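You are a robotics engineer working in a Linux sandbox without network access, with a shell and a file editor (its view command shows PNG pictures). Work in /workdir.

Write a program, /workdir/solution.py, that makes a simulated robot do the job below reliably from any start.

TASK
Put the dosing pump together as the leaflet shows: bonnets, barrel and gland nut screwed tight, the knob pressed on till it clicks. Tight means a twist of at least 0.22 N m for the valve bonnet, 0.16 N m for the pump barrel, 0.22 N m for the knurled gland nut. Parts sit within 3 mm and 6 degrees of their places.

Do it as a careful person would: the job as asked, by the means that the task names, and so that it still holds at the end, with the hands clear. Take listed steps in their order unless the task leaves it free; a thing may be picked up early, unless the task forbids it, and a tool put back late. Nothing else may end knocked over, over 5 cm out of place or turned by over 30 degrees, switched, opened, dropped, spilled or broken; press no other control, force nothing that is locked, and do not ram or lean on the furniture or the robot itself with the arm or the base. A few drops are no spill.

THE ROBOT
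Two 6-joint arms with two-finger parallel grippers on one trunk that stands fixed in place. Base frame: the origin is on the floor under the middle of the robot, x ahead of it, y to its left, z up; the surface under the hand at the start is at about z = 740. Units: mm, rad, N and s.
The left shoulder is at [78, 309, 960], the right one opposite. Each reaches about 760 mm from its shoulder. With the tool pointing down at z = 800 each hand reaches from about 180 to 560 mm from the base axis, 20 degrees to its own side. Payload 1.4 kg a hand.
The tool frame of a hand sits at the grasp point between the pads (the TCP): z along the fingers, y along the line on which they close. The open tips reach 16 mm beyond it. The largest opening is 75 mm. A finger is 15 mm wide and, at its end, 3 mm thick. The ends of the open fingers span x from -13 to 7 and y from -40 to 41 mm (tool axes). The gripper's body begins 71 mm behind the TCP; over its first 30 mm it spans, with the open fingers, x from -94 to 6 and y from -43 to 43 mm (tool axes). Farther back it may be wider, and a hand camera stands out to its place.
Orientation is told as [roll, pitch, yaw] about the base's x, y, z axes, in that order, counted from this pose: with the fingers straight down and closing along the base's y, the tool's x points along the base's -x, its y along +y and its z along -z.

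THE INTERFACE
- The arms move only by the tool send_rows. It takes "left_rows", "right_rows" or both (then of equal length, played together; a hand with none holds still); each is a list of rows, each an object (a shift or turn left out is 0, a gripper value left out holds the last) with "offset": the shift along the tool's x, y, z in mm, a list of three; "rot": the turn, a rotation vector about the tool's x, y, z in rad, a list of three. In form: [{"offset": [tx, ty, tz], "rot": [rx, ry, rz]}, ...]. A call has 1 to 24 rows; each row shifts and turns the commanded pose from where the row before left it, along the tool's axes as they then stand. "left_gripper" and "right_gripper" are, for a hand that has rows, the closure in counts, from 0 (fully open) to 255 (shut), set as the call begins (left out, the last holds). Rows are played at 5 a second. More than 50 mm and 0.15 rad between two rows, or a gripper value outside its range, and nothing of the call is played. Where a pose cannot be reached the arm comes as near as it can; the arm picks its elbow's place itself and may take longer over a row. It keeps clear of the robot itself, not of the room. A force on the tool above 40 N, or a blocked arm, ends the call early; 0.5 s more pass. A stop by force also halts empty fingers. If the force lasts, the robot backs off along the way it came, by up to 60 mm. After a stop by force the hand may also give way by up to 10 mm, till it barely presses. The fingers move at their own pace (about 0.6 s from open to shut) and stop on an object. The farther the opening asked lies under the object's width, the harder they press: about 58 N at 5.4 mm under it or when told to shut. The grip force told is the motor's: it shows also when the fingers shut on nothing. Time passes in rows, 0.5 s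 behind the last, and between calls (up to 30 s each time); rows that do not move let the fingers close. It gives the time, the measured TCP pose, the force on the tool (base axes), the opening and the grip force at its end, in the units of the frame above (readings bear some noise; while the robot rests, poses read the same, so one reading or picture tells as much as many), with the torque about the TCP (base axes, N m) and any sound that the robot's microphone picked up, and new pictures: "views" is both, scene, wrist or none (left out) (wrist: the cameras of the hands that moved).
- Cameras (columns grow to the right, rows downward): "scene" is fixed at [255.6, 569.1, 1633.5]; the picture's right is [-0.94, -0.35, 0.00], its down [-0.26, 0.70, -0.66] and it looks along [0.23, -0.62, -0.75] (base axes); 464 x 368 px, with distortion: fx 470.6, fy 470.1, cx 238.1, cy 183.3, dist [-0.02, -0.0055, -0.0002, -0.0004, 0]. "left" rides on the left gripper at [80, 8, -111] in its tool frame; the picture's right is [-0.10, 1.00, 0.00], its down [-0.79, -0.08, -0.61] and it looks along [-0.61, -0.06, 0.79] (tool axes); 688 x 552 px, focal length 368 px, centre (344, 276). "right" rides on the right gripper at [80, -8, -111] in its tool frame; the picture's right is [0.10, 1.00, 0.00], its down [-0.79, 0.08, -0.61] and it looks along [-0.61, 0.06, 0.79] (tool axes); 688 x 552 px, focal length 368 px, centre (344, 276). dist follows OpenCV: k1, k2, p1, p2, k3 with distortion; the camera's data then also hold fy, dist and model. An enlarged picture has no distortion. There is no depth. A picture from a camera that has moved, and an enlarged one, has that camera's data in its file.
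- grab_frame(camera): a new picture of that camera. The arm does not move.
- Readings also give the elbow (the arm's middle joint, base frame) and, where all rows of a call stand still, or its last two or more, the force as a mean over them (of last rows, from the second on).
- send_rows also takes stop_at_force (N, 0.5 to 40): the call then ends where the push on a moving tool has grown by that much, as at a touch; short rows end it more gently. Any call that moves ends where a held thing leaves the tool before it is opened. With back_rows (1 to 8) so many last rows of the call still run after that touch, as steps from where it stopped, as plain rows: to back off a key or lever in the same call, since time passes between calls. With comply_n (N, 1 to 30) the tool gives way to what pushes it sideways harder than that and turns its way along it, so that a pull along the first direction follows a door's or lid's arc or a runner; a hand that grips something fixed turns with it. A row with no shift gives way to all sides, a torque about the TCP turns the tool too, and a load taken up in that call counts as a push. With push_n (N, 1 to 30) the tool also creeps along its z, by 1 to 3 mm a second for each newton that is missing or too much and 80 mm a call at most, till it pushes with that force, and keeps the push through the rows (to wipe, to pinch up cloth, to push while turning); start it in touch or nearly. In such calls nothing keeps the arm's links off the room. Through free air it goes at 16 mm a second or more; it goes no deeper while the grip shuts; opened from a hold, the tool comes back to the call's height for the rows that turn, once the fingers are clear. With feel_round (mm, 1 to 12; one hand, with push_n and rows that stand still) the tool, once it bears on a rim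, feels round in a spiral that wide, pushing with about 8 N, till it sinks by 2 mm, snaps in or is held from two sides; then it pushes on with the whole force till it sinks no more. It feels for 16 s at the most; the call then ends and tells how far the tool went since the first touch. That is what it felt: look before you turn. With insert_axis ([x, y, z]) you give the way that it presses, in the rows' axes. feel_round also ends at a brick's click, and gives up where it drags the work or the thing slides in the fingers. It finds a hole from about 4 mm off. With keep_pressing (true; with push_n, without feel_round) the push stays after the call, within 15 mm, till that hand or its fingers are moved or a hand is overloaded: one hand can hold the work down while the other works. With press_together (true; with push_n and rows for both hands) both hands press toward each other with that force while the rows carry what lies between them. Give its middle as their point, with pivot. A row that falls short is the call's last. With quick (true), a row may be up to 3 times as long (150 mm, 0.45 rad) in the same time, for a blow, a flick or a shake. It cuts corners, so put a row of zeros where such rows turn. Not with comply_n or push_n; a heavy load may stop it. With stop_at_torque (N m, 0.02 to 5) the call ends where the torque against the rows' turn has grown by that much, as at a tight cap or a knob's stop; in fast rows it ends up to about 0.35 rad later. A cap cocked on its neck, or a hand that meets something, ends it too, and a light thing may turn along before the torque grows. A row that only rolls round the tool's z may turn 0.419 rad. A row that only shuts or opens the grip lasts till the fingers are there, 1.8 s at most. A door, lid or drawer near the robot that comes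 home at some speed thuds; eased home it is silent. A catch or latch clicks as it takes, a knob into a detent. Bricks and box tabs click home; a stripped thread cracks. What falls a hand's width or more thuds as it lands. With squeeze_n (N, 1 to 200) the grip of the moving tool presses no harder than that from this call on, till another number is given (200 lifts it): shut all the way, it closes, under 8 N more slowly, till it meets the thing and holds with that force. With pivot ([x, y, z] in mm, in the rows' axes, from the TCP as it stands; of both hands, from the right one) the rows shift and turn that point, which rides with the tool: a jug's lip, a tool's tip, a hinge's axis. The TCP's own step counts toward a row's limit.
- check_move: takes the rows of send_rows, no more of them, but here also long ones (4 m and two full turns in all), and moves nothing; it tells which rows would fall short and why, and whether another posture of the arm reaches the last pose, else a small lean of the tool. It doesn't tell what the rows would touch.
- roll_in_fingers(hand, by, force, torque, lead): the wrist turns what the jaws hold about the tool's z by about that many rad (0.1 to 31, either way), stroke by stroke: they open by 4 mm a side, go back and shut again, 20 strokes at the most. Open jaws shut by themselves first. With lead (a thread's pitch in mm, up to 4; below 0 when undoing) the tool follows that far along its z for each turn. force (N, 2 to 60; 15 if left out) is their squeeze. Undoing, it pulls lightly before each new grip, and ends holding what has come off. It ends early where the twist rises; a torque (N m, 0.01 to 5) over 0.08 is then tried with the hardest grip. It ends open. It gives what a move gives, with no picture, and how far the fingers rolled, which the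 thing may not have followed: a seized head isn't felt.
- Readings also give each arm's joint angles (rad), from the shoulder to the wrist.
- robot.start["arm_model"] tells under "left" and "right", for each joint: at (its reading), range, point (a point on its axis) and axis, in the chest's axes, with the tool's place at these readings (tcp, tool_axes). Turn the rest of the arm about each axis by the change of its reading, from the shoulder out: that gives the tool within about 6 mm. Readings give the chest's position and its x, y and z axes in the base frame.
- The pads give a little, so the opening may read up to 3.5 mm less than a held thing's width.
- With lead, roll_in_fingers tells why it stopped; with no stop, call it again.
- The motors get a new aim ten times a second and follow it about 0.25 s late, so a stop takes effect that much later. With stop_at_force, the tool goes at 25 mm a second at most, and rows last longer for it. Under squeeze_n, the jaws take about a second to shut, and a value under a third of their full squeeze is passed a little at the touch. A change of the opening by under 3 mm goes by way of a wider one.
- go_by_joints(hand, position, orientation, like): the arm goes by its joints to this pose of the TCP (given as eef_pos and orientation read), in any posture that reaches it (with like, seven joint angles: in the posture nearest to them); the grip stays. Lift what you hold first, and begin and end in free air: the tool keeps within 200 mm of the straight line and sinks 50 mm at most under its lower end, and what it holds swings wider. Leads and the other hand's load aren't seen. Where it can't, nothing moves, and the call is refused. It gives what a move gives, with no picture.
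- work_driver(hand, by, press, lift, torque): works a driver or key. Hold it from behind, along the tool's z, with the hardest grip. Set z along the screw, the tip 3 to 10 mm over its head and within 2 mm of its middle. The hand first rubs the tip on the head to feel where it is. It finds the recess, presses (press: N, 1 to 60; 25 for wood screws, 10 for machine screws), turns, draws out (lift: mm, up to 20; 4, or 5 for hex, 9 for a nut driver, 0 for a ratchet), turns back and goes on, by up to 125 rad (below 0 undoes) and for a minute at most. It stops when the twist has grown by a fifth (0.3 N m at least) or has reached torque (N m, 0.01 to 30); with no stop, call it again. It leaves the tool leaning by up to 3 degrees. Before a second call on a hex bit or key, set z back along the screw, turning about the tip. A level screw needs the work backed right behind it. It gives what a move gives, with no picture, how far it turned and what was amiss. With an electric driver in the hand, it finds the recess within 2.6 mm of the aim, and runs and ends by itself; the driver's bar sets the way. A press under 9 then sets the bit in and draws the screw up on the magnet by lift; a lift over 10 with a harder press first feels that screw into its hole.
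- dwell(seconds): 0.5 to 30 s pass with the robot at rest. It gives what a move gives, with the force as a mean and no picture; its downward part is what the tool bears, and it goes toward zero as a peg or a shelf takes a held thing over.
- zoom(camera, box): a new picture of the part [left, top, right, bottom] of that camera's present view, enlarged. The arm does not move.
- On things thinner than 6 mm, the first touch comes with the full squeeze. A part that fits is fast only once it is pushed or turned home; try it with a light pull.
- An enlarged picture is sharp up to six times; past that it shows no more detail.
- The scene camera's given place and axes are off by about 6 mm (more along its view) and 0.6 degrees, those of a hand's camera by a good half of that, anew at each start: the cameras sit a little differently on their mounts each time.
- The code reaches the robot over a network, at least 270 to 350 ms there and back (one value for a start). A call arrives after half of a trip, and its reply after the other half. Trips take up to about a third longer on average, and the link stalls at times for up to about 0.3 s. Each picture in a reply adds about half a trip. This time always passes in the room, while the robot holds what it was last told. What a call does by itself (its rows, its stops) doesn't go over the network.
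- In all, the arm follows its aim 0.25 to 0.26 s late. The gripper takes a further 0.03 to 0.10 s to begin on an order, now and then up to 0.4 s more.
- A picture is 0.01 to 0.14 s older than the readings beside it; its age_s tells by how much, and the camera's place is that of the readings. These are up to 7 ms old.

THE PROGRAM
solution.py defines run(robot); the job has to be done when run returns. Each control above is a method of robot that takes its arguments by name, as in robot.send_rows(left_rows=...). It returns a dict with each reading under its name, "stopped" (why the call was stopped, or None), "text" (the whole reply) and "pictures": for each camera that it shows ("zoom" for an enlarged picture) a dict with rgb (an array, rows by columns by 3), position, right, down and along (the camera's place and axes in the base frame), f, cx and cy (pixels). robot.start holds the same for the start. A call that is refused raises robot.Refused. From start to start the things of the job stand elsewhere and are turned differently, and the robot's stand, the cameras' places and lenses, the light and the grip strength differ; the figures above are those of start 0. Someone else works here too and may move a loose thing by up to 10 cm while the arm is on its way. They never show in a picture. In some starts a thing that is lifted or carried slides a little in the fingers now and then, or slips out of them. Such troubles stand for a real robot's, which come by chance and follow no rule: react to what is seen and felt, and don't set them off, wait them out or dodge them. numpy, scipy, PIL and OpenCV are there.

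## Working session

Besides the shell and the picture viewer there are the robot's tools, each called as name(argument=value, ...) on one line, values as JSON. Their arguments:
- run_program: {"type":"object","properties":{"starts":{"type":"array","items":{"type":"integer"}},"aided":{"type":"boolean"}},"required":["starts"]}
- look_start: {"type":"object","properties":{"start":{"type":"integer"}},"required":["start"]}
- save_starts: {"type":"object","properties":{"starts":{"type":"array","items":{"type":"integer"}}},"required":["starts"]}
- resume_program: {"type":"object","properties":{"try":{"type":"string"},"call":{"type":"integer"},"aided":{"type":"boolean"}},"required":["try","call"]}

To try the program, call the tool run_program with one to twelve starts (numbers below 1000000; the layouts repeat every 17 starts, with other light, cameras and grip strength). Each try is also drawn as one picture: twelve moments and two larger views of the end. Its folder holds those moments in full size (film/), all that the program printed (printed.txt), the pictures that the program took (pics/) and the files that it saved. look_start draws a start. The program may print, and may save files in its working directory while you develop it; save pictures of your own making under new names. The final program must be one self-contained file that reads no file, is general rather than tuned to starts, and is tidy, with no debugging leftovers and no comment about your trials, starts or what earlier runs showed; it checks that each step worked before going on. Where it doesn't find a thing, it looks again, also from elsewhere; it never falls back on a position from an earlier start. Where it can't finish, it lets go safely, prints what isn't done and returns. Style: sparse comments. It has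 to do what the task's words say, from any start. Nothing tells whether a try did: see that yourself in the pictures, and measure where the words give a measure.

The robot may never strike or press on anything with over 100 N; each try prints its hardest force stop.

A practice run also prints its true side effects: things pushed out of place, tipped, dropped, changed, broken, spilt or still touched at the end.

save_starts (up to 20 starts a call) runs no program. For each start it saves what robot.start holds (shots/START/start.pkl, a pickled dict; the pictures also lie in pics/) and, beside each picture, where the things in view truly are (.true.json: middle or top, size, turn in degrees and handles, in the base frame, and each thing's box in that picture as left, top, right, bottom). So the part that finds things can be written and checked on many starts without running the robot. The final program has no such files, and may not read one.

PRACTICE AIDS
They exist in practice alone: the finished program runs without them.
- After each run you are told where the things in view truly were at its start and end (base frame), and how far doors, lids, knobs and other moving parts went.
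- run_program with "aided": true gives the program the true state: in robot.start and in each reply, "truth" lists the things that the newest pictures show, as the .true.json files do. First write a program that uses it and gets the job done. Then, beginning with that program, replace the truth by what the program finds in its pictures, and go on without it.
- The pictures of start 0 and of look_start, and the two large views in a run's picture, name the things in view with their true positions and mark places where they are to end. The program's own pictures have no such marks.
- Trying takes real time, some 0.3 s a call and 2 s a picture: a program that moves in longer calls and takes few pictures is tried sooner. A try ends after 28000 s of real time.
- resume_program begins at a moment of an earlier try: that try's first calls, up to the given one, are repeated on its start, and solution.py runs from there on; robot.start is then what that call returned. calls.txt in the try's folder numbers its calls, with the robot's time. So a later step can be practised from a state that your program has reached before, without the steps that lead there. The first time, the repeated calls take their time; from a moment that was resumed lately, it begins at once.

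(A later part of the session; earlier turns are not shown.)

```bash
cd /workdir && cat src/kin.py src/dev.py; cat src/shapes.py
```

```text
from collections import Counter, namedtuple
from contextlib import suppress
from functools import lru_cache, partial
from itertools import chain, islice, product

import numpy as np
import cv2
from scipy.linalg import block_diag
from scipy.spatial.transform import Rotation

DOWN = np.diag([-1.0, 1.0, -1.0])
UP = np.array([0.0, 0.0, 1.0])
JOINTS = [0, 1, 3, 4, 5, 6]
TABLE = 740.0
rad = np.radians
norm = np.linalg.norm


def unit(v):
    return v / norm(v, axis=-1, keepdims=True)


def skew(v):
    return np.cross(np.eye(3), np.asarray(v, float)[..., None, :])


def rot(v):
    K, angle = skew(v), norm(v, axis=-1)[..., None, None]
    return np.eye(3) + np.sinc(angle / np.pi) * K + .5 * np.sinc(angle / 2 / np.pi) ** 2 * K @ K


def rotvec(R):
    return Rotation.from_matrix(R).as_rotvec()


def pose(R, p):
    T = np.zeros(np.broadcast_shapes(np.shape(R)[:-2], np.shape(p)[:-1]) + (4, 4))
    T[..., :3, :3], T[..., :3, 3], T[..., 3, 3] = R, p, 1
    return T


def shifted(T, by):
    return pose(T[..., :3, :3], T[..., :3, 3] + by)


def twisted(T, twist):
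    return pose(rot(twist[..., 3:]) @ T[..., :3, :3], T[..., :3, 3] + twist[..., :3])


def inv(T):
    return pose(T[:3, :3].T, -T[:3, :3].T @ T[:3, 3])


def apply(T, P):
    P = np.asarray(P, float)
    return P @ np.swapaxes(T[..., :3, :3], -1, -2) + (T[..., :3, 3] if P.ndim == 1 else T[..., None, :3, 3])


def attitude(heading, lean):
    """Tool axes with level jaws; the hand camera looks toward the heading, the fingers lean that way."""
    return rot(np.multiply.outer(heading, UP)) @ rot(np.multiply.outer(lean, [0, -1, 0])) @ DOWN


class Chain:
    def __init__(self, model, chest):
        pick = lambda key: np.array(model[key], float)[JOINTS]
        self.at, self.range = pick("at"), pick("range")
        self.point, self.axis = pick("point") + chest, unit(pick("axis"))
        self.home = pose(nearest_rotation(np.array(model["tool_axes"], float).T), np.array(model["tcp"]) + chest)
        p, a = self.point, self.axis
        self.base = p[0, :2]
        out = np.cross(a[1], UP)
        self.azimuth = np.arctan2(out[1], out[0])
        z = self.home[:3, 2]
        wrist = p[4] + a[4] * ((p[3] - p[4]) @ a[4])
        flat = np.array([[(x - p[0]) @ out, x[2]] for x in (p[1], p[2], p[3], wrist)])
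        self.shoulder = flat[0]
        links = np.diff(flat, axis=0)
        self.length = norm(links, axis=1)
        self.wrist = apply(inv(self.home), wrist)
        self.signs = np.array([a[0, 2], 1, 1, 1, np.sign(a[4] @ np.cross(a[1], z)), np.sign(a[5] @ z)])
        self.zero = np.zeros(6)
        self.zero = self.at - self.ik(self.home)[0]

    def fk(self, q, frames=False):
        """The tool's pose for one posture or a stack of them; with frames, also each joint's point and axis."""
        T, points, axes = np.broadcast_to(np.eye(4), q.shape[:-1] + (4, 4)), [], []
        for p, a, d in zip(self.point, self.axis, np.moveaxis(q - self.at, -1, 0)):
            points.append(T[..., :3, :3] @ p + T[..., :3, 3])
            axes.append(T[..., :3, :3] @ a)
            R = rot(np.multiply.outer(d, a))
            T = T @ pose(R, p - R @ p)
        return (T @ self.home, np.stack(points, -2), np.stack(axes, -2)) if frames else T @ self.home

    def ik(self, T):
        """Joint angles for one pose or a stack of them, and the stretch of the elbow (1 is straight)."""
        R, p = T[..., :3, :3], T[..., :3, 3]
        w = p + R @ self.wrist
        d = w[..., :2] - self.base
        az = np.arctan2(d[..., 1], d[..., 0])
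        out = np.stack([np.cos(az), np.sin(az), 0 * az], -1)
        side = np.cross(UP, out)
        z = R[..., 2]
        a4 = np.arctan2((z * out).sum(-1), z[..., 2]) % (2 * np.pi)
        swing = -np.arcsin(np.clip((z * side).sum(-1), -1, 1))
        l2, l3, l4 = self.length
        r = norm(d, axis=-1) - self.shoulder[0] - l4 * np.sin(a4)
        h = w[..., 2] - self.shoulder[1] - l4 * np.cos(a4)
        span = np.hypot(r, h)
        bend = np.arccos(np.clip((span ** 2 - l2 ** 2 - l3 ** 2) / (2 * l2 * l3), -1, 1))
        a2 = np.arctan2(r, h) - np.arctan2(l3 * np.sin(bend), l2 + l3 * np.cos(bend))
        hinge = unit(np.cross(side, z))
        roll = np.arctan2(-(hinge * R[..., 1]).sum(-1), (hinge * R[..., 0]).sum(-1))
        q = np.stack([az, a2, bend, a4 - a2 - bend, swing, roll], -1) * self.signs + self.zero
        return q, span / (l2 + l3)


def nearest_rotation(M):
    u, _, vt = np.linalg.svd(M)
    return u @ vt


def read_pose(reply, hand):
    return pose(Rotation.from_euler("xyz", reply[hand + "_orientation"]).as_matrix() @ DOWN, reply[hand + "_eef_pos"])


def camera_pose(picture):
    return pose(nearest_rotation(np.array([picture[k] for k in ("right", "down", "along")]).T), picture["position"])
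import pickle, time, traceback, os
np.set_printoptions(precision=2, suppress=True, linewidth=200)
DUMPS, ROBOT = [], []


def log(*a):
    with open("log.txt", "a") as f:
        print(len(ROBOT[0].log) - 1, *["%.2f" % x if isinstance(x, (float, np.floating)) else x for x in a], file=f)


class Logged:
    def __init__(self, robot):
        self.robot, self.start, self.Refused, self.log = robot, robot.start, robot.Refused, []
        self.keep("start", {}, robot.start)
        ROBOT.append(self)

    def keep(self, name, kw, r):
        e = {k: v for k, v in r.items() if k != "pictures"}
        e["pictures"] = {c: dict({k: v for k, v in p.items() if k != "rgb"}, jpg=cv2.imencode(".jpg", p["rgb"][..., ::-1], [1, 97, cv2.IMWRITE_JPEG_SAMPLING_FACTOR, cv2.IMWRITE_JPEG_SAMPLING_FACTOR_444])[1]) for c, p in (r.get("pictures") or {}).items()}
        self.log.append((name, kw, e))

    def count(self):
        return len(self.log) - 1

    def save(self):
        pickle.dump(DUMPS, open("dumps.pkl", "wb"))
        pickle.dump(self.log, open("log.pkl", "wb"))

    def __getattr__(self, name):
        def call(**kw):
            r = getattr(self.robot, name)(**kw)
            self.keep(name, kw, r)
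            return r
        return call


def _observe(self, arm, look, *a, _plain=Cell.observe, **kw):
    i = len(ROBOT[0].log) - 1
    _plain(self, arm, look, *a, **kw)
    seen = [t for t, _ in look.sights]
    DUMPS.append(dict(i=i, hand=arm.hand, C=look.camera, M=arm.rig.mount, width=arm.width, table=look.view.table,
                      load=arm.load and (arm.load.shape.kind, *arm.load[1:]), boxes=[(b.T, b.half) for b in self.scene.boxes], errors=arm.rig.errors.copy(),
                      things=[(t.kind, t.middle.copy(), t.axis, t in seen) for t in self.scene.things], wobble=look.wobble))
Cell.observe = _observe


import io, zlib, base64


def _named():
    g = globals()
    named = {k: v for k, v in g.items() if isinstance(v, type) and v.__module__ == __name__}
    named.update({"shape:" + k: v for k, v in SHAPES.items()}, UP=UP, WOBBLE=Rig.WOBBLE, STRAINED=Rig.STRAINED, robot=ROBOT[0])
    return named


def checkpoint(cell):
    ids = {id(v): k for k, v in _named().items()}
    class P(pickle.Pickler):
        def persistent_id(self, o):
            return "view" if isinstance(o, View) else ids.get(id(o))
    for arm in cell.arms:
        arm.reply = {k: v for k, v in arm.reply.items() if k != "pictures"}
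    f = io.BytesIO()
    P(f).dump((cell, ROBOT[0].count(), {k: v for k, v in ROBOT[0].start.items() if k != "pictures"},
               {c: dict(p, rgb=p["rgb"] * 0) for c, p in ROBOT[0].start["pictures"].items()}))
    open("state_%d.pkl" % ROBOT[0].count(), "wb").write(zlib.compress(f.getvalue()))
    log("CHECKPOINT")


def restore(data):
    named = _named()
    class U(pickle.Unpickler):
        def persistent_load(self, k):
            return named.get(k)
    cell, n, start, pictures = U(io.BytesIO(zlib.decompress(data))).load()
    ROBOT[0].start = dict(start, pictures=pictures)
    ROBOT[0].log = [("skip", {}, {"pictures": {}})] * n + ROBOT[0].log[:1]
    return cell


def truth(arm, name, near=None):
    found = [t for t in arm.reply.get("truth") or [] if name in t["name"]]
    if near is not None and found:
        found = [min(found, key=lambda t: norm(np.array(t["centre"][:2]) - near[:2]))]
    return [(t["centre"], t["yaw"], t["tilt"]) for t in found]


# Outlines of the round parts: radius, height, strength of the rim there, strength of the wall that follows.
PROFILES = {
    "seat": [(4.5, 0, .5, 0), (5.7, 0, .4, 0), (7.2, 2.8, .3, 1), (7, 8, 0, 0), (14.05, 8, 1, 1), (14.1, 16.45, 1, 0),
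             (13.5, 17, 0, 0), (6.1, 17, 1, 0), (4.5, 15, .7, 0)],
    "poppet": [(0, 0, 0, 0), (2.5, 0, .5, 0), (3.75, 1.6, .5, 1), (3.95, 14, 0, 0), (9.3, 13.9, 1, 1), (9.45, 22.95, 1, 0),
               (3.9, 23, .3, 1), (3.95, 28, .3, 1), (2.6, 30, .5, 0), (0, 30, 0, 0)],
    "spring": [(5.3, 0, 0, 0), (6.9, 0, 0, 0), (6.9, 16, 0, 0), (5.3, 16, 0, 0)],
    "ring": [(13.8, .65, .5, 0), (15, 0, 0, 0), (19.4, .1, 1, 1), (19.5, 7.15, 1, 0), (19, 7.8, 0, 0), (14.75, 7.8, .3, 0),
             (13.5, 6.3, 1, 0)],
    "bush": [(6.4, 0, .5, 0), (14, 0, 0, 0), (15.8, 1.6, .5, 1), (15.9, 6.9, 0, 0), (18.95, 6.9, 1, 1), (19, 14.95, 1, 0),
             (6.4, 14.95, 1, 0)],
    "knob": [(0, 0, 0, 0), (12.8, .7, 1, 1), (12.8, 19, .7, 1), (10.95, 22, 1, 0), (0, 22, 0, 0)],
    "nut": [(20.6, 0, .5, 0), (25.05, .3, .3, .3), (25.3, 23.35, .5, 0), (24.1, 25, 1, 0), (8.65, 25, 1, 0),
            (9.1, 22.2, .4, 0), (20, 22, 0, 0)],
    "barrel": [(16.5, 0, 0, 0), (25.45, .1, .3, .3), (25.3, 21, .4, 0), (20, 24.6, 1, .5), (20, 65.7, .7, 0),
               (19, 68, 0, 0), (20, 69.8, .5, 0), (19, 72, 0, 0), (20, 73.8, .5, 0), (19, 76, 0, 0), (20, 77.8, .7, 0),
               (18.6, 79.9, 0, 0), (17.8, 79.9, 1, 0), (16.6, 77.5, 1, 0)],
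    "bonnet": [(17, 0, .3, 0), (21.1, 0, .4, .3), (20.7, 23.3, .3, 0), (14.5, 26.3, 1, .5), (14.55, 49.4, 1, 0),
               (13.05, 51.55, .7, 0), (6.05, 51.55, .3, .3), (6.75, 60, 0, .3), (6.95, 64.6, .3, 1), (6, 69.1, 1, 0),
               (3.8, 69.1, 1, 0), (4, 40, 0, 0)],
    "piston": [(0, 0, 0, 0), (15, 0, 0, 0), (15.95, 2, 1, 1), (15.8, 8.3, 1, 1), (15.8, 10.6, 1, 1), (15.85, 19.2, 1, 0),
               (15.5, 20, 0, 0), (5.8, 20, 0, .7), (5.85, 103, .5, 0), (4.4, 105, .5, 0), (0, 105, 0, 0)],
    "rod": [(0, 0, 0, 0), (5.85, 0, 0, .7), (5.85, 14, 1, 0), (4.4, 16, 1, 0), (0, 16, 0, 0)],
    "port": [(7.6, 0, 0, 0), (14.5, 0, 0, 0), (16.1, 2, .3, 0), (14.5, 4, 0, 0), (16.1, 6, .4, 0), (14.5, 8, 0, 0),
             (16.1, 10, .4, 0), (14.5, 12, 0, 0), (16, 14, .7, 0), (14.55, 16, 1, 0), (9, 16, 1, 0), (7.45, 14.25, 1, 0)],
    "boss": [(5, 0, 0, 0), (20.1, .45, .3, 0), (18.5, 2.5, 0, 0), (20.05, 4.55, .4, 0), (18.5, 6.5, 0, 0),
             (20, 8.55, .4, 0), (18.5, 10.5, 0, 0), (20, 12.55, .7, 0), (18.6, 14.1, .5, 0), (13, 14, .5, .5), (13, 17.9, 1, 0),
             (11.4, 20.05, 1, 0), (4.85, 20, 1, 0)],
}
PAINT = {"seat": "white", "bush": "white", "piston": "white", "poppet": "red", "ring": "yellow", "knob": "black",
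         "spring": "sparkle"}


class Shape:
    """A part that is round about its z axis, and what it shows to an eye in its x-z plane."""
    GRID = 0.1

    def __init__(self, kind):
        self.kind, self.paint = kind, PAINT.get(kind, "grey")
        self.profile = np.array(PROFILES[kind], float)
        self.radius, self.height = self.profile[:, :2].max(0)
        self.size = np.hypot(self.radius, self.height / 2)
        solid = np.zeros((int(self.height / self.GRID) + 4, int(self.radius / self.GRID) + 4), np.uint8)
        corners = np.round((self.profile[:, :2] / self.GRID + [0, 1]) * 16).astype(np.int32)
        self.solid = cv2.erode(cv2.fillPoly(solid, [corners], 1, shift=4), np.ones((3, 5))) > 0
        self.aspects, self.hull = {}, cv2.convexHull(np.float32(np.r_[self.profile[:, :2], [[0, 0], [0, self.height]]]))[:, 0]
        padded = np.uint8(np.pad(solid, ((200, 200), (0, 200))) == 0)
        self.gaps = (cv2.distanceTransform(padded, cv2.DIST_L2, 5) - cv2.distanceTransform(1 - padded, cv2.DIST_L2, 5)) * self.GRID

    def rest(self, tilt):
        """The height of the middle over a level face that the part touches with this tilt."""
        return (self.hull[:, 0] * abs(np.sin(tilt)) - (self.hull[:, 1] - self.height / 2) * np.cos(tilt)).max()

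    def fallen(self):
        """The axes with which the part can lie other than upright."""
        sides = np.roll(self.hull, -1, 0) - self.hull
        tilts = np.arctan2(sides[:, 1], sides[:, 0])[norm(sides, axis=1) > 6]
        headings = np.linspace(0, 2 * np.pi, int(max(18, .8 * self.size)), endpoint=False)
        axes = [rot(heading * UP) @ [np.sin(tilt), 0, np.cos(tilt)] for tilt in tilts if .5 < tilt < 2.6 for heading in headings]
        return axes + [-UP] * (self.kind in ("seat", "bush", "knob", "nut", "barrel"))

    def distance(self, r, z):
        cell = np.stack([z / self.GRID + 201, r / self.GRID])
        last = np.reshape(self.gaps.shape, (2,) + (1,) * r.ndim) - 1
        near = np.clip(cell, 0, last)
        return self.gaps[tuple((near + .5).astype(int))] + np.hypot(*(cell - near)) * self.GRID

    def inside(self, P):
        r = np.minimum(np.hypot(P[..., 0], P[..., 1]) / self.GRID + .5, self.solid.shape[1] - 1)
        z = np.clip(P[..., 2] / self.GRID + 1.5, 0, self.solid.shape[0] - 1)
        return self.solid[z.astype(int), r.astype(int)]

    def edges(self, eye):
        rows = []
        for (r, z, rim, wall), (r1, z1, _, _) in zip(self.profile, np.roll(self.profile, -1, 0)):
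            if rim:
                a = np.linspace(0, 2 * np.pi, int(max(12, 5 * r)), endpoint=False)
                c, s, one = np.cos(a), np.sin(a), np.ones(len(a))
                rows.append(np.c_[r * c, r * s, z * one, -s, c, 0 * one, rim * one])
            c = (r + (r1 - r) / (z1 - z) * (eye[2] - z)) / eye[0] if wall else 1
            if abs(c) < 1:
                n = int(max(2, abs(z1 - z) / 1.25))
                t = (np.arange(n)[:, None] + .5) / n
                for s in np.sqrt(1 - c * c) * np.array([1, -1]):
                    a, b = np.array([r * c, r * s, z]), np.array([r1 * c, r1 * s, z1])
                    rows.append(np.c_[a + t * (b - a), np.tile(np.r_[unit(b - a), wall], (n, 1))])
        E = np.vstack(rows)
        steps = np.r_[np.geomspace(.3, 5, 12), np.arange(6, 100.)]
        return E[~self.inside(E[:, None, :3] + steps[:, None] * unit(eye - E[:, :3])[:, None]).any(1)]

    def aspect(self, step):
        """Edges (place, direction, strength), points on the face and points just beside it, from 3 * step degrees."""
        if step not in self.aspects:
            a = np.radians(np.clip(3 * step, .5, 179.5))
            toward, middle = np.array([np.sin(a), 0, np.cos(a)]), np.array([0, 0, self.height / 2])
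            eye = middle + 220 * toward
            cell = np.sqrt(self.radius * self.size) / 6
            u = np.arange(-self.size * 1.3 - 6, self.size * 1.3 + 6, cell)
            plane = middle + u[:, None, None] * np.cross([0, 1, 0], toward) + u[None, :, None] * [0, 1, 0]
            rays = plane[:, :, None] + unit(plane - eye)[:, :, None] * np.arange(-self.size * 1.2, self.size * 1.2, .7)[:, None]
            hit = self.inside(rays)
            first = np.take_along_axis(rays, hit.argmax(2)[..., None, None], 2)[:, :, 0]
            hit = hit.any(2)
            gap = cv2.distanceTransform(np.uint8(~hit), cv2.DIST_L2, 3) * cell
            face = first[hit]
            if self.kind == "piston":
                face = face[face[:, 2] < 21]
            if self.paint == "grey":
                ends = ~self.inside(face + [0, 0, 2 * np.sign(toward[2])])
                face = face[ends] if ends.sum() > 5 else face
            self.aspects[step] = self.edges(eye), face, plane[(gap > 2.5) & (gap < 2.5 + 1.5 * cell)]
        return self.aspects[step]


class Coil(Shape):
    def edges(self, eye):
        a = np.linspace(0, 2 * np.pi, 30, endpoint=False)
        c, s, one = np.cos(a), np.sin(a), np.ones(len(a))
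        E = np.vstack([np.c_[6.1 * c, 6.1 * s, z * one, -s, c, 0 * one, one] for z in np.linspace(.8, 15.2, 7)])
        return E[(E[:, 0] > -1.5) | (np.abs(E[:, 2] - (15.2 if eye[2] > 8 else .8)) < .1)]


SHAPES = {kind: (Coil if kind == "spring" else Shape)(kind) for kind in PROFILES}
```

```bash
cd /workdir && cat src/world.py src/scene.py
```

```text
class Rig:
    """An arm's true geometry: the chain of its readings, and the errors that the hand camera reveals."""
    # Joint offsets, sag under the hand's weight, gear play, shift of the shoulder, tilt of the camera.
    MEAN = np.r_[np.zeros(6), rad([0, 1, 2.5, 6.5, 9, 0]), rad([-.15, -.1, 0, 0, -.05, -.05]), np.zeros(3), rad([0, -.3, 0])]
    SPREAD = np.r_[rad([1.5, 1.5, 1.5, 2.5, 2.5, 2.5]), rad([.01, 1.5, 1.5, 2.5, 4, .01]), rad([.12] * 6), [8, 8, 6], rad([.3] * 3)]
    WOBBLE, STRAINED = np.r_[[.4] * 3, rad([.12] * 3)], np.r_[[1.5] * 3, rad([.4] * 3)]

    def __init__(self, world, start, hand):
        self.world, self.slot = world, world.add(self.MEAN, self.SPREAD)
        self.chain = Chain(start["arm_model"][hand], np.array(start["chest position"]))
        self.told_mount = inv(read_pose(start, hand)) @ camera_pose(start["pictures"][hand])
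        self.finger_mount = self.told_mount
        self.last = None

    @property
    def errors(self):
        return self.world.x[self.slot]

    @property
    def mount(self):
        tilt = pose(rot(self.errors[21:]), [0, 0, 0])
        return tilt @ self.finger_mount

    def levers(self, q, place=(-44, 0, -110)):
        """The joints' torques (N m) for each newton that hangs on a place of the hand, by default its own middle."""
        T, points, axes = self.chain.fk(q, True)
        return (np.cross(apply(T, place)[..., None, :] - points, -UP) * axes).sum(-1) / 1000

    def bend(self, q, sense):
        """What the joints' true angles exceed their readings by."""
        return self.errors[:6] + self.errors[6:12] * self.levers(q) + self.errors[12:18] * sense

    def touch_up(self, q):
        """The leftover error seen in the newest picture, which holds only near its posture."""
        if self.last is None:
            return np.zeros(6)
        return np.multiply.outer(np.exp(-((q - self.last.q) ** 2).sum(-1) / .4 ** 2), self.last.wobble)

    def tool(self, q, sense=0):
        return twisted(shifted(self.chain.fk(q + self.bend(q, sense)), self.errors[18:21]), self.touch_up(q))

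    def joints(self, T, sense=0):
        """The readings at which the tool truly has this pose, and the stretch of the elbow."""
        T = shifted(T, -self.errors[18:21])
        q = self.chain.ik(T)[0] - self.errors[:6]
        true, stretch = self.chain.ik(twisted(T, -self.touch_up(q)))
        return true - self.bend(true - self.bend(q, 0), sense), stretch

    def linear(self, q, sense):
        """The tool's pose, and its shift and turn for each error term."""
        T, points, axes = self.chain.fk(q + self.bend(q, sense), True)
        turn = np.c_[np.cross(axes, T[:3, 3] - points), axes]
        twists = np.vstack([turn, turn * self.levers(q)[:, None], turn * sense[:, None], np.eye(6)[:3],
                            np.c_[np.zeros((3, 3)), T[:3, :3].T]])
        return shifted(T, self.errors[18:21]), twists


class Thing:
    def __init__(self, world, shape, middle, axis, floor, spread):
        """`floor` is the height of what it stands on, if that is known."""
        self.world, self.shape, self.kind, self.axis, self.floor = world, shape, shape.kind, axis, floor
        self.rest = None if floor is None else floor + shape.height / 2
        self.slot = world.add(middle, np.full(3, spread))
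        self.size, self.evidence, self.loose = shape.size, 0, shape.kind not in ("port", "boss", "rod")

    @property
    def middle(self):
        return self.world.x[self.slot]

    @property
    def bottom(self):
        return self.middle - self.axis * self.shape.height / 2

    @property
    def top(self):
        return self.middle[2] + self.shape.height / 2

    def distance(self, P):
        d = P - self.bottom
        z = d @ self.axis
        return self.shape.distance(np.sqrt(np.maximum((d * d).sum(-1) - z * z, 0)), z)


class Box:
    def __init__(self, T, half):
        self.T, self.half, self.middle, self.size = T, np.array(half, float), T[:3, 3], norm(half)

    def distance(self, P):
        d = np.abs((P - self.middle) @ self.T[:3, :3]) - self.half
        return norm(np.maximum(d, 0), axis=-1) + np.minimum(d.max(-1), 0)


class Look:
    def __init__(self, rig, q, sense, view):
        self.rig, self.q, self.sense, self.view = rig, q, sense, view
        self.sights, self.shows_load, self.wobble, self.spread = [], False, np.zeros(6), Rig.WOBBLE

    @property
    def camera(self):
        return twisted(self.rig.linear(self.q, self.sense)[0], self.wobble) @ self.rig.mount

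    def shows(self, thing):
        return any(thing is seen for seen, _ in self.sights)

    def tilt(self, thing):
        return np.arccos(min(1, abs(self.camera[2, :3] @ dict(self.sights)[thing].axis)))


class World:
    """Least squares over the arms' errors and the places of the things, from all pictures so far."""
    OPEN = 16

    def __init__(self):
        self.x, self.H, self.b = np.zeros(0), np.zeros((0, 0)), np.zeros(0)
        self.covariance, self.looks, self.standing = np.zeros((0, 0)), [], []

    def add(self, mean, spread):
        n, weight = len(self.x), 1 / np.square(spread)
        self.x, self.b = np.r_[self.x, mean], np.r_[self.b, weight * mean]
        self.H, self.covariance = block_diag(self.H, np.diag(weight)), block_diag(self.covariance, np.diag(1 / weight))
        return slice(n, len(self.x))

    def thing(self, shape, middle, axis=UP, floor=None, spread=100):
        thing = Thing(self, shape, middle, axis, floor, spread)
        if floor is not None:
            self.standing.append(thing)
        return thing

    def residuals(self, look, sights):
        T, twists = look.rig.linear(look.q, look.sense)
        C = T @ look.rig.mount
        R, misses, motions = C[:3, :3].T, [], []
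        J = np.zeros((6 * len(sights), len(self.x)))
        for k, (thing, sight) in enumerate(sights):
            misses += [sight.middle - R @ (thing.middle - C[:3, 3]), (sight.axis - R @ thing.axis) * (thing.axis[2] == 1)]
            motions.append(np.block([[-R, R @ skew(thing.middle - T[:3, 3])], [0 * R, R @ skew(thing.axis) * (thing.axis[2] == 1)]]))
            J[6 * k:6 * k + 3, thing.slot] = R
        A = np.vstack(motions)
        J[:, look.rig.slot] = A @ twists.T
        return np.concatenate(misses), J, A * look.spread

    def mismatch(self, look, thing, sight):
        r, J, A = self.residuals(look, [(thing, sight)])
        return r @ np.linalg.solve(J @ self.covariance @ J.T + A @ A.T + sight.covariance, r)

    def doubt(self, look, thing):
        """How far the thing may be from where this picture should show it, across the line of sight."""
        _, J, A = self.residuals(look, [(thing, Sight(None, thing.middle, thing.axis, None, 0))])
        across = skew(unit(apply(inv(look.camera), thing.middle)))
        return np.sqrt(np.linalg.eigvalsh(across @ (J @ self.covariance @ J.T + A @ A.T)[:3, :3] @ across.T)[-1])

    def normal(self, look, trust):
        r, J, A = self.residuals(look, look.sights)
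        scale = np.ones(len(look.sights))
        for _ in range(1 if trust else 3):
            W = np.linalg.inv(block_diag(*[s.covariance * k for (_, s), k in zip(look.sights, scale)]) + A @ A.T)
            wobble = A.T @ W @ r
            left = (r - A @ wobble).reshape(-1, 6)
            scale = [1 + e @ np.linalg.solve(s.covariance, e) / 10 for e, (_, s) in zip(left, look.sights)]
        look.wobble = wobble * look.spread
        H = J.T @ W @ J
        return H, J.T @ W @ r + H @ self.x

    def see(self, look, thing, sight):
        look.sights.append((thing, sight))
        if look not in self.looks:
            self.looks.append(look)

    def solve(self, rounds=3):
        while len(self.looks) > self.OPEN:
            H, b = self.normal(self.looks.pop(0), False)
            self.H, self.b = self.H + H, self.b + b
        for k in range(rounds):
            H, b = self.H.copy(), self.b.copy()
            for thing in self.standing:
                z = thing.slot.stop - 1
                weight = 1 / (.3 ** 2 + (self.x[z] - thing.rest) ** 2 * (k > 0) / 3)
                H[z, z] += weight
                b[z] += weight * thing.rest
            for look in self.looks:
                more = self.normal(look, k == 0)
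                H, b = H + more[0], b + more[1]
            self.covariance = np.linalg.inv(H)
            self.x = self.covariance @ b
        for look in self.looks:
            self.normal(look, False)
            if look.spread is Rig.WOBBLE:
                look.rig.last = look


COUNT = {"nut": 1, "barrel": 1, "bush": 1, "ring": 1, "knob": 1, "piston": 1, "boss": 1, "bonnet": 2, "seat": 2,
         "poppet": 2, "port": 2, "spring": 2}
DECK, SPACING = 779.75, 78.0


def quality(view, sight):
    edges, paint, halo = view.scores(sight.shape, sight.middle[None], sight.axis, 200)[0]
    return sight.score + .3 * edges + .3 * paint - (0 if sight.shape.paint == "grey" else .3 * halo)


class Scene(World):
    def __init__(self):
        super().__init__()
        self.things, self.boxes, self.screws = [], [], []
        self.mat = self.leaflet = self.tray = None

    def of(self, kind):
        return [thing for thing in self.things if thing.kind == kind]

    def loose(self, kind):
        return [thing for thing in self.of(kind) if thing.loose]

    def forget(self, thing):
        self.things.remove(thing)

    def unhidden(self, look, thing, lower=0):
        """A test of which points about the thing's middle, in the camera's axes, have nothing before them."""
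        C, middle = look.camera, thing.middle
        start = max(1, -lower)
        way, tests = unit(C[:3, 3] - middle), []
        for solid in self.things + self.boxes:
            along = (solid.middle - middle) @ way
            if solid is not thing and norm(solid.middle - middle - max(along, 0) * way) < solid.size + thing.size:
                reach = solid.size + thing.size
                tests.append((solid, np.arange(max(start, along - reach), along + reach, 1 + solid.size / 40)[:, None]))

        def clear(P):
            P = (P @ C[:3, :3].T + middle)[..., None, :]
            rays = unit(C[:3, 3] - P)
            return np.all([solid.distance(P + steps * rays).min(-1, initial=1) > .2 for solid, steps in tests], 0)
        return clear

    def locate(self, look, thing, slack):
        """Look for a thing round the place where the picture should show it."""
        C, shape = look.camera, thing.shape
        middle, axis, clear = apply(inv(C), thing.middle), thing.axis @ C[:3, :3], self.unhidden(look, thing)
        if middle[2] < 40 or not look.view.shows(look.view.pixel(middle + shape.radius * ROSE)).any():
            return None
        if thing.kind == "spring":
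            if look.view.f / middle[2] < 2:
                return None
            return fit_coil(look.view, middle, axis, slack, lambda P: clear(P - middle))
        if slack > 2:
            coarse = look.view.reduced(middle[2], 1)
            grid = np.linspace(-slack, slack, int(min(slack, 25)) * 2 + 1)
            places = middle + np.stack(np.meshgrid(grid, grid, 0), -1).reshape(-1, 3)
            middle = places[merit(shape, coarse.scores(shape, places, axis, 90)).argmax()]
        sight = look.view.reduced(middle[2], 2).refine(shape, middle, axis, 2, clear=clear)
        return look.view.reduced(middle[2], 5).refine(shape, sight.middle, axis, .4, clear=clear)

    def discover(self, look, view, shape, floor, axes, count, trust):
        """Sights of parts that rest on a floor with one of these axes; `trust` is how much size and tilt may be off."""
        C, guesses = look.camera, []
        up, view = C[2, :3], view.reduced(C[2, 3] - floor - shape.height / 2, 1.2)

        def region(P):
            P = apply(C, P)
            borne = np.any([box.distance(P * [1, 1, 0] + (floor - 25) * UP) < 8 for box in self.boxes], 0)
            return self.in_workspace(P) & (floor == floor_of(shape.kind) or borne)

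        for axis in axes:
            drop, axis = C[2, 3] - floor - shape.rest(np.arccos(axis[2])), axis @ C[:3, :3]
            guesses += [(value, middle, axis, drop) for value, middle in candidates(view, shape, up, drop, axis, count, region)]
        for _, middle, axis, drop in sorted(guesses, key=lambda guess: -guess[0])[:count + len(axes) // 3]:
            sight = view.refine(shape, middle, axis, 3, tilt=trust / 2 if len(axes) == 1 else .15, depth=trust / 2)
            off = np.hypot(-sight.middle @ up / drop - 1, norm(sight.axis - axis) / 2 * (len(axes) == 1)) / trust
            yield sight._replace(score=quality(view, sight) - .04 * off ** 2)

    def settle(self, look, sight):
        """Add a part in whatever pose it has, resting on what is under it."""
        C, shape = look.camera, sight.shape
        middle, axis = apply(C, sight.middle), C[:3, :3] @ sight.axis
        if shape.kind in ("spring", "ring") and axis[2] < 0:
            axis = -axis
        axis = UP if axis[2] > .97 else axis
        places = middle + np.arange(-25, 25, .5)[:, None] * unit(middle - C[:3, 3])
        points = places[:, None] + part_points(shape, np.zeros(3), axis)
        gaps = np.min([points[..., 2] - TABLE] + [solid.distance(points) for solid in self.boxes + self.things], 0).min(1)
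        middle = places[(np.abs(gaps) + .15 * norm(places - middle, axis=1)).argmin()]
        floors = [z for z in (TABLE, TABLE + 3, TABLE + 8, TABLE + 18, DECK) if abs(z + shape.height / 2 - middle[2]) < 1.5]
        thing = self.thing(shape, middle, axis, floors[0] if axis is UP and floors else None, 1.5)
        self.things.append(thing)
        self.see(look, thing, sight)
        self.solve()
        return thing

    def in_workspace(self, P, margin=40):
        inside = (P[..., 0] > 100) & (P[..., 0] < 900) & (np.abs(P[..., 1]) < 900)
        if self.mat is not None and P.size:
            inside &= sample(self.mat, Plan.cell(P)) < margin
        if self.leaflet is None:
            return inside
        x, y, _ = np.moveaxis(apply(inv(self.leaflet), P), -1, 0)
        return inside & ((x < -10) | (np.abs(y) > 215))

    def match(self, look, sights):
        """The largest set of pairs of a known thing and a sight that one error of the camera explains."""
        pairs = [(thing, sight) for sight in sights for thing in self.of(sight.shape.kind)]
        if not pairs:
            return []
        r, J, A = self.residuals(look, pairs)
        S = J @ self.covariance @ J.T + A @ A.T + 2 * block_diag(*[sight.covariance for _, sight in pairs])

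        def cost(chosen):
            i = (6 * np.array(chosen)[:, None] + np.arange(6)).ravel()
            return r[i] @ np.linalg.solve(S[np.ix_(i, i)], r[i])

        best, most = [], 0
        for first in range(len(pairs)):
            chosen = [first]
            while True:
                free = [k for k, (thing, sight) in enumerate(pairs)
                        if all(thing is not pairs[j][0] and sight is not pairs[j][1] for j in chosen)]
                least, k = min([(cost(chosen + [k]), k) for k in free], default=(np.inf, 0))
                if least > cost(chosen) + 25:
                    break
                chosen.append(k)
            value = 30 * len(chosen) - cost(chosen) + .3 * cost([first])
            if value > most:
                best, most = chosen, value
        return [pairs[k] for k in best]

    def sights_in(self, look, trust):
        found = [sight for kind in COUNT if kind != "spring"
                 for sight in self.discover(look, look.view, SHAPES[kind], floor_of(kind), [UP], COUNT[kind] + 2, trust)]
        sights = []
        for sight in sorted(found, key=lambda s: -s.score - .15 * (s.shape.kind == "piston")):
            if sight.score > .82 and all(norm(np.cross(unit(sight.middle), s.middle)) > .8 * s.shape.radius for s in sights):
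                sights.append(sight)
        return sights

    def take_in(self, look, sights):
        """Match what a wide picture shows with the things known so far; the rest is new."""
        pairs = self.match(look, sights)
        for sight in sights:
            if all(sight is not other for _, other in pairs):
                self.things.append(self.thing(sight.shape, apply(look.camera, sight.middle), UP, floor_of(sight.shape.kind)))
                pairs.append((self.things[-1], sight))
        for thing, sight in pairs:
            self.see(look, thing, sight)
            thing.evidence += sight.score - .8
        self.solve()

    def make_sense(self, looks):
        """Find the things twice: the first round also corrects the cameras' places, the second relies on them."""
        for trust in (.08, .03):
            todo = [(look, self.sights_in(look, trust)) for look in looks]
            for look in looks:
                look.sights = []
            self.things, self.looks = [], []
            self.solve(1)
            while todo:
                k = np.argmax([100 * len(self.match(look, sights)) + len(sights) for look, sights in todo])
                self.take_in(*todo.pop(k))
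            self.find_furniture(looks)
        self.choose()
        for look in looks:
            look.sights = [(thing, sight) for thing, sight in look.sights if thing in self.things]
        self.looks = [look for look in looks if look.sights]
        for look in looks:
            self.track(look)
        self.find_furniture(looks)

    def choose(self):
        """Keep the best of each kind, and the three ports that lie in a row."""
        found, self.things = self.things, []
        bosses, ports = ([thing for thing in found if thing.kind == kind] for kind in ("boss", "port"))
        rows = [(b.middle[:2], p.middle[:2]) for b in bosses for p in ports]
        rows += [((p.middle[:2] + q.middle[:2]) / 2, p.middle[:2]) for p in ports for q in ports]
        rows = [(b, p, 2 * b - p) for b, p in rows if abs(norm(p - b) - SPACING) < 5]
        if rows:
            row = max(rows, key=lambda row: sum(t.evidence for t in bosses + ports for p in row if norm(t.middle[:2] - p) < 7))
            for kind, p in zip(("boss", "port", "port"), row):
                self.things.append(self.thing(SHAPES[kind], np.r_[p, DECK + SHAPES[kind].height / 2], UP, DECK, 3))
        for thing in sorted(found, key=lambda t: -t.evidence):
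            apart = all(norm((thing.middle - t.middle)[:2]) > .8 * (thing.shape.radius + t.shape.radius) for t in self.things)
            if thing.floor == TABLE and apart and len(self.of(thing.kind)) < COUNT[thing.kind] and self.in_workspace(thing.middle):
                self.things.append(thing)

    def track(self, look):
        """Correct the places of the camera and of the known things by a picture."""
        for thing in sorted(self.things, key=lambda t: -t.size):
            sight = None if look.shows(thing) else self.locate(look, thing, np.clip(3 * self.doubt(look, thing), 1.5, 25))
            if sight is not None:
                off = norm(np.cross(unit(sight.middle), apply(inv(look.camera), thing.middle)))
                log("      track", thing.kind, sight.score, round(self.mismatch(look, thing, sight)), sight.middle - apply(inv(look.camera), thing.middle))
                if sight.score > LEAST.get(thing.kind, .5) - .04 + .2 * ramp(off, 1, 7) and self.mismatch(look, thing, sight) < 60:
                    self.see(look, thing, sight)
                    if thing.axis is not UP:
                        thing.axis = look.camera[:3, :3] @ sight.axis
        self.solve()

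    def in_plain_view(self, look, thing):
        P = apply(inv(look.camera), part_points(thing.shape, thing.middle, thing.axis))
        middle = apply(inv(look.camera), thing.middle)
        return 60 < middle[2] < 400 and np.mean(look.view.shows(look.view.pixel(P)) & self.unhidden(look, thing)(P - middle)) > .9

    def strays(self, look, shape, anyhow):
        """Sights of a part where nothing is known to be, the best first: upright on the table, or lying anyhow."""
        view = View(look.view.rgb, look.view.f, look.view.centre, look.view.free, look.view.table)
        for thing, sight in look.sights:
            view.hide(thing.shape, sight.middle, sight.axis)
        poses = [(TABLE, [UP])]
        if anyhow:
            poses = [(floor, axes) for floor in (TABLE, TABLE + 20, DECK, DECK + 22) for axes in ([UP], shape.fallen())]
        found = [sight for floor, axes in poses for sight in self.discover(look, view, shape, floor, axes, 3, .04)]
        known = [(apply(inv(look.camera), t.middle), t.shape.radius) for t in self.things if t.loose or t.shape is shape]
        sights = []
        for sight in sorted(found, key=lambda s: -s.score):
            if sight.score > .72 and all(norm(np.cross(unit(sight.middle), middle)) > .8 * radius for middle, radius in known):
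                sights.append(sight)
        return sights

    def find_furniture(self, looks):
        """The leaflet, the pump's body and the tray beside it, as obstacles."""
        plan, along = Plan(looks), np.linspace(-195, 195, 27)
        self.leaflet = plan.fit([("white", [(x, y) for x in (4, 14) for y in along]),
                                 ("table", [(x, y) for x in (-4, -14) for y in along]),
                                 ("table", [(0, y) for y in (-240, -220, 220, 240)] * 2)])
        self.mat, self.boxes, self.screws = plan.mat(), [], []
        if self.leaflet is not None:
            self.boxes.append(Box(self.leaflet @ pose(rot(rad([0, 27, 0])), [103, 0, 115]), [40, 210, 152]))
        if self.pump is not None:
            tops = CORNERS * [88, 50, 0]
            trays = [self.pump @ pose(np.eye(3), corner * [270, 19.5, 0]) for corner in CORNERS]
            self.tray = max(trays, key=lambda T: plan.read("black", apply(T, np.r_[tops, .9 * tops, 1.1 * tops])).mean())
            self.boxes += [Box(self.tray, [107, 65, 3]), Box(self.tray, [88, 50, 18]), Box(self.pump, [130, 46, 8]),
                           Box(self.pump, [104, 30, DECK - TABLE])]
            self.screws = np.r_[apply(self.tray, CORNERS * [98, 57, 0] + 6 * UP), apply(self.pump, CORNERS * [123, 38, 0] + 11 * UP)]

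    @property
    def pump(self):
        if len(self.of("port")) == 2 and len(self.of("boss")) == 1:
            a, b = (port.middle for port in self.of("port"))
            return pose(rot(np.arctan2(*(a - b)[1::-1]) * UP), np.r_[(a + b)[:2] / 2, TABLE])

    def glints(self, looks):
        """Places where a spring may be, the likeliest first."""
        places, values = [], []
        for look in looks:
            C, view = look.camera, look.view
            up, drop = C[2, :3], C[2, 3] - TABLE - 12
            for value, middle in candidates(view, SHAPES["spring"], up, drop, up, 14, lambda P: self.in_workspace(apply(C, P))):
                p = apply(C, middle)
                ray = p + np.arange(-10, 150, 3.)[:, None] * unit(C[:3, 3] - p)
                if all(thing.distance(ray).min() > 3 for thing in self.things) and all(norm(ray - s, axis=1).min() > 7 for s in self.screws):
                    places.append(p)
                    values.append(value * (1 if self.in_workspace(p, 3) and p[0] < 750 else .4))
        places, values = np.reshape(places, (-1, 3)), np.array(values)
        near = norm(places[:, None] - places, axis=-1) < 12
        support = (near @ values ** 2) ** .5
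        return [places[near[i]].mean(0) for i in peaks(places, support, 14, 12, 0)]


class Plan:
    """The table from above, in colour classes, as the pictures show it."""
    CORNER, CELL = np.array([60., -960]), 1.5

    def __init__(self, looks):
        cells = np.stack(np.meshgrid(np.arange(680), np.arange(1280), indexing="ij"), -1)
        P = np.float32(np.concatenate([self.CORNER + cells * self.CELL, np.full((680, 1280, 1), TABLE + 1.5)], -1))
        sums, count = dict.fromkeys(("white", "black", "table"), 0), 1e-3
        for look in looks:
            T = np.float32(inv(look.camera))
            Q = P @ T[:3, :3].T + T[:3, 3]
            uv = look.view.pixel(Q)
            weight = look.view.shows(uv) * (Q[..., 2] > 0) * (300 / norm(Q, axis=-1)) ** 4
            count = count + weight
            for name in sums:
                sums[name] = sums[name] + weight * cv2.remap(look.view.maps[name], np.float32(uv), None, cv2.INTER_LINEAR)
        self.maps = {name: np.float32((total + 3e-4) / count) for name, total in sums.items()}

    @classmethod
    def cell(cls, P):
        return ((P[..., :2] - cls.CORNER) / cls.CELL)[..., ::-1]

    def read(self, name, P):
        return sample(self.maps[name], self.cell(P))

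    def mat(self):
        """How far each place is outside the mat that the parts stand on."""
        points = cv2.findNonZero(cv2.erode(np.uint8(self.maps["table"] > .7), np.ones((21, 21))))
        if points is not None:
            off = cv2.fillConvexPoly(np.ones_like(self.maps["table"], np.uint8), cv2.convexHull(points), 0)
            return (cv2.distanceTransform(off, cv2.DIST_L2, 3) - cv2.distanceTransform(1 - off, cv2.DIST_L2, 3)) * self.CELL

    def fit(self, pattern):
        """The pose on the table at which each group of points shows its colour class, if there is one."""
        best, spans, counts = np.array([650., 0, 0]), np.array([300, 600, 1.3]), (41, 61, 27)
        for blur in (5, 2, 1, .5):
            grid = best + np.stack(np.meshgrid(*[np.linspace(-s, s, n) for s, n in zip(spans, counts)]), -1).reshape(-1, 3)
            at, turned, score = np.complex64(grid[:, 0] + 1j * grid[:, 1]), np.complex64(np.exp(1j * grid[:, 2])), 0
            for name, points in pattern:
                image = cv2.GaussianBlur(self.maps[name], (0, 0), blur)
                for x, y in points:
                    p = (at + turned * complex(x, y) - complex(*self.CORNER)) / self.CELL
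                    score = score + sample(image, np.stack([p.imag, p.real], -1))
            best, spans, counts = grid[score.argmax()], 3 * spans / np.subtract(counts, 1), (13, 13, 13)
        if score.max() > .6 * sum(len(points) for _, points in pattern):
            return pose(rot(best[2] * UP), np.r_[best[:2], TABLE])


def level(v):
    return np.r_[v[:2], 0]


def floor_of(kind):
    return DECK if kind in ("port", "boss") else TABLE


ROSE = np.array([[0, 0, 0], [1, 0, 0], [0, 1, 0], [-1, 0, 0], [0, -1, 0]])
CORNERS = np.array([[1, 1, 0], [1, -1, 0], [-1, -1, 0], [-1, 1, 0]])
LEAST = {"spring": .36, "bonnet": .43, "boss": .47, "rod": .45}
```

```bash
cd /workdir && cat lg.sh ed.py; ls runs | tail -12; for s in 77 30; do echo == $s; grep -n "TROUBLE\|screwed\|press" runs/021_start$s/log.txt | cut -c1-200; done
```

```text
#!/bin/bash
awk -v a=$2 -v b=$3 '$1>=a && $1<=b' runs/$1/log.txt | grep -v "${4:-track}" | cut -c1-${W:-190} | sed 's/  */ /g; s/\[ /[/g'
def sub(f,a,b):
    f='/workdir/src/%s.py'%f; s=open(f).read(); assert s.count(a)==1,(f,a,s.count(a)); open(f,'w').write(s.replace(a,b))
def between(f,a,b,new):
    f='/workdir/src/%s.py'%f; s=open(f).read(); assert s.count(a)==1,(f,a,s.count(a)); i=s.index(a); j=s.index(b,i+1) if b else len(s); open(f,'w').write(s[:i]+new+s[j:])
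019_start7
020_start0
020_start11
020_start12
020_start2
020_start4
020_start7
021_start18
021_start20
021_start25
021_start30
021_start77
== 77
112:49 TROUBLE the seat doesn't go in
399:184   screwed 732.78 True
520:253   screwed 761.94 True
643:316   screwed 716.61 True
857:412   screwed 732.73 True
911:423   press 4 [-0.61  1.08  1.81] [0.6, -0.5, 0.3] False [([486.0, -48.0, 914.0], 107.0, 0)]
912:424   press 8 [-1.69 -0.6  -6.32] [0.7, -0.4, 4.6] True [([485.0, -49.0, 907.0], 107.0, 1)]
== 30
118:56 TROUBLE the poppet can't be reached
128:63 TROUBLE the fingers don't get round the poppet
157:78 TROUBLE the poppet doesn't go in
434:203   screwed 736.42 True
542:276   screwed 729.89 True
688:364   screwed 731.27 True
784:398 TROUBLE the bush doesn't go in
931:481   screwed 802.90 True
979:492   press 4 [-0.27  0.22 -0.23] [-0.5, 0.6, 0.5] False [([532.0, 49.0, 912.0], -16.0, 0)]
980:493   press 8 [ 0.93  0.32 -5.74] [-0.4, 0.4, 4.5] True [([534.0, 49.0, 907.0], -16.0, 0)]
```

```bash
cd /workdir && for s in 18 25 20; do echo == $s; grep "TROUBLE\|screwed\|press\|GIVE\|CPU" runs/021_start$s/log.txt | cut -c1-170; done
```

```text
== 18
156   screwed 730.30 True
207   screwed 739.96 True
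288   screwed 724.70 True
315 TROUBLE the bush isn't where it was
333 TROUBLE the bush doesn't go in
349 TROUBLE the bush doesn't go in
379 TROUBLE the bush doesn't go in
416 TROUBLE the nut doesn't go in
431 TROUBLE the nut doesn't go in
495   screwed 733.02 True
500 TROUBLE the knob isn't where it was
518   press 4 [-0.13 -0.67 -2.86] [1.0, 0.9, 0.4] False [([483.0, 52.0, 910.0], 55.0, 0)]
519   press 8 [ 1.06 -2.59 -6.56] [-1.1, 0.5, 5.8] True [([485.0, 50.0, 907.0], 55.0, 0)]
526 CPU 353.96 2469.78 535
== 25
171   screwed 736.29 True
225   screwed 736.64 True
289   screwed 732.82 True
376   screwed 731.53 True
390   press 4 [0.77 0.1  0.73] [0.4, -0.3, 1.1] False [([485.0, -151.0, 913.0], 157.0, 0)]
391   press 8 [-0.05  0.71 -5.34] [0.1, 0.2, 4.2] True [([485.0, -151.0, 907.0], 157.0, 0)]
398 CPU 313.96 1970.90 658
== 20
41 TROUBLE the seat was moved
81 TROUBLE the right arm was stopped: out of reach
84 TROUBLE the right arm was stopped: out of reach
87 TROUBLE the right arm was stopped: out of reach
92 TROUBLE the left arm was stopped: out of reach
95 TROUBLE the left arm was stopped: out of reach
98 TROUBLE the left arm was stopped: out of reach
101 TROUBLE the left arm was stopped: out of reach
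104 TROUBLE the left arm was stopped: out of reach
109 TROUBLE the right arm was stopped: out of reach
112 TROUBLE the right arm was stopped: out of reach
112 GIVE UP the right arm was stopped: out of reach
117 CPU 227.65 810.42 587
```

```bash
cd /workdir && ./lg.sh 021_start77 36 62; echo; ./lg.sh 021_start30 54 92
```

```text
36 sits? seat True [0.48 -0.27 0.08] 0.19 [([486.0, 27.0, 796.0], 106.0, 0)]
36 CHECKPOINT
36 fetch seat 1.19 inf 13
36 take seat [603.47 295.7 747.79] 0.33 left [35. -0.45 0. ]
40 down [0.73 -0.46 0.22]
41 shut 26.50 50.00
44 load seat 0.61 [-0.27 0.03 1.58] [-0.6 0.26 0.43]
44 hover [0.76 1.37 -1.19] [-45.17 35.98]
45 gate [-0.43 1.33 -5.19] [0.03 -0.64 0.5 -0.42 -0.03 0.1 ]
47 gate [-0.66 0.5 -3.27] [0.01 -0.2 -0.32 0.33 0.15 0.23]
48 reading [2.72 -4.05 8.96]
49 load seat 0.69 [-0.96 -0.09 1.71] [0.5 0.02 -0.36]
49 seen [2.32 -3.97 9.34] [0.8, -1.0, 2.4] [([488.0, -134.0, 804.0], 111.0, 2)]
49 TROUBLE the seat doesn't go in
49 CHECKPOINT
52 load seat 0.60 [-0.19 -0.04 0.54] [-0.97 -0.07 0.71]
52 sits? seat True [0.43 -0.21 0.06] 0.63 [([486.0, 27.0, 796.0], 106.0, 0)]
54 load seat 0.62 [-0.75 -0.09 1.23] [0.65 0.1 -0.48]
54 hover [0.97 -0.78 1.9 ] [-45.17 35.77]
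55 gate [0.45 0.69 -0.01] [0.04 0.26 -0.58 0.5 -0.05 0.17]
56 reading [-0.65 0.24 1.15]
56 seen [-0.65 0.24 1.15] [0.4, 0.1, 4.8] [([485.0, -129.0, 797.0], 111.0, 1)]
59 sits? seat True [0.11 -0.66 0.38] 0.56 [([485.0, -129.0, 796.0], 111.0, 0)]
59 CHECKPOINT
59 fetch poppet 0.11 inf 26
59 take poppet [357.18 175.65 755.04] 0.11 left [20. -62.71 0. ]
62 down [0.09 0.22 0.28]

56 sits? seat True [0.28 -0.3 0.2 ] 0.36 [([535.0, -29.0, 796.0], 102.0, 0)]
56 CHECKPOINT
56 fetch poppet inf inf 0
56 TROUBLE the poppet can't be reached
56 CHECKPOINT
57 SEARCH poppet [741.89 360.27 753.85]
59 stray? poppet 0.77 1.23 [741.29 360.21 753.59] [0. -0. 1.]
59 fetch poppet 7.88 9.12 1
59 take poppet [739.45 361. 754.96] 4.66 left [49. 5.14 0. ]
62 down [-3.02 -0.73 -2.46]
63 down [2.23 -0.24 5.71]
63 TROUBLE the fingers don't get round the poppet
63 CHECKPOINT
68 fetch poppet 8.13 9.37 1
68 take poppet [739.84 361.12 754.85] 4.91 left [49. 5.15 0. ]
71 down [-0.09 0.76 2.27]
72 shut 17.40 49.90
75 load poppet 0.77 [-2.12 -0.21 5.15] [-0.35 0.48 0.41]
75 hover [-0.6 1.42 2.39] [-20.65 49.68]
76 gate [-0.26 -0.49 -0.13] [-0.05 -0.03 0.1 -0.17 -0. -0.17]
77 reading [-0.81 0.85 9.03]
78 load poppet 0.78 [-3.23 -0.34 5.26] [-0.34 0.18 0.4 ]
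78 seen [-0.24 0.4 10.03] [-7.6, 3.1, 9.9] [([537.0, 127.0, 816.0], 57.0, 0)]
78 TROUBLE the poppet doesn't go in
78 CHECKPOINT
82 load poppet 0.78 [-2.36 -0.26 3.9 ] [-0.1 -0.06 0.13]
82 hover [-2.7 0.57 -1. ] [-43.99 50.34]
83 gate [-0.69 1.01 -0.61] [0.06 -0.01 -0.31 0.32 0.14 0.18]
84 reading [-0.22 -0.99 0.67]
87 set down poppet True [1.3 -1.03 0.23] [([368.0, 15.0, 755.0], 34.0, 0)]
88 sits? seat True [0.8 0.03 0.12] 0.18 [([536.0, 128.0, 796.0], 149.0, 0)]
89 sits? seat True [0.43 -0.2 0.23] 0.50 [([535.0, -29.0, 796.0], 102.0, 0)]
89 fetch poppet 0.05 inf 32
89 take poppet [355.95 13.03 755.21] 0.05 left [20. -44.1 0. ]
92 down [-0.52 0.95 0.35]
```

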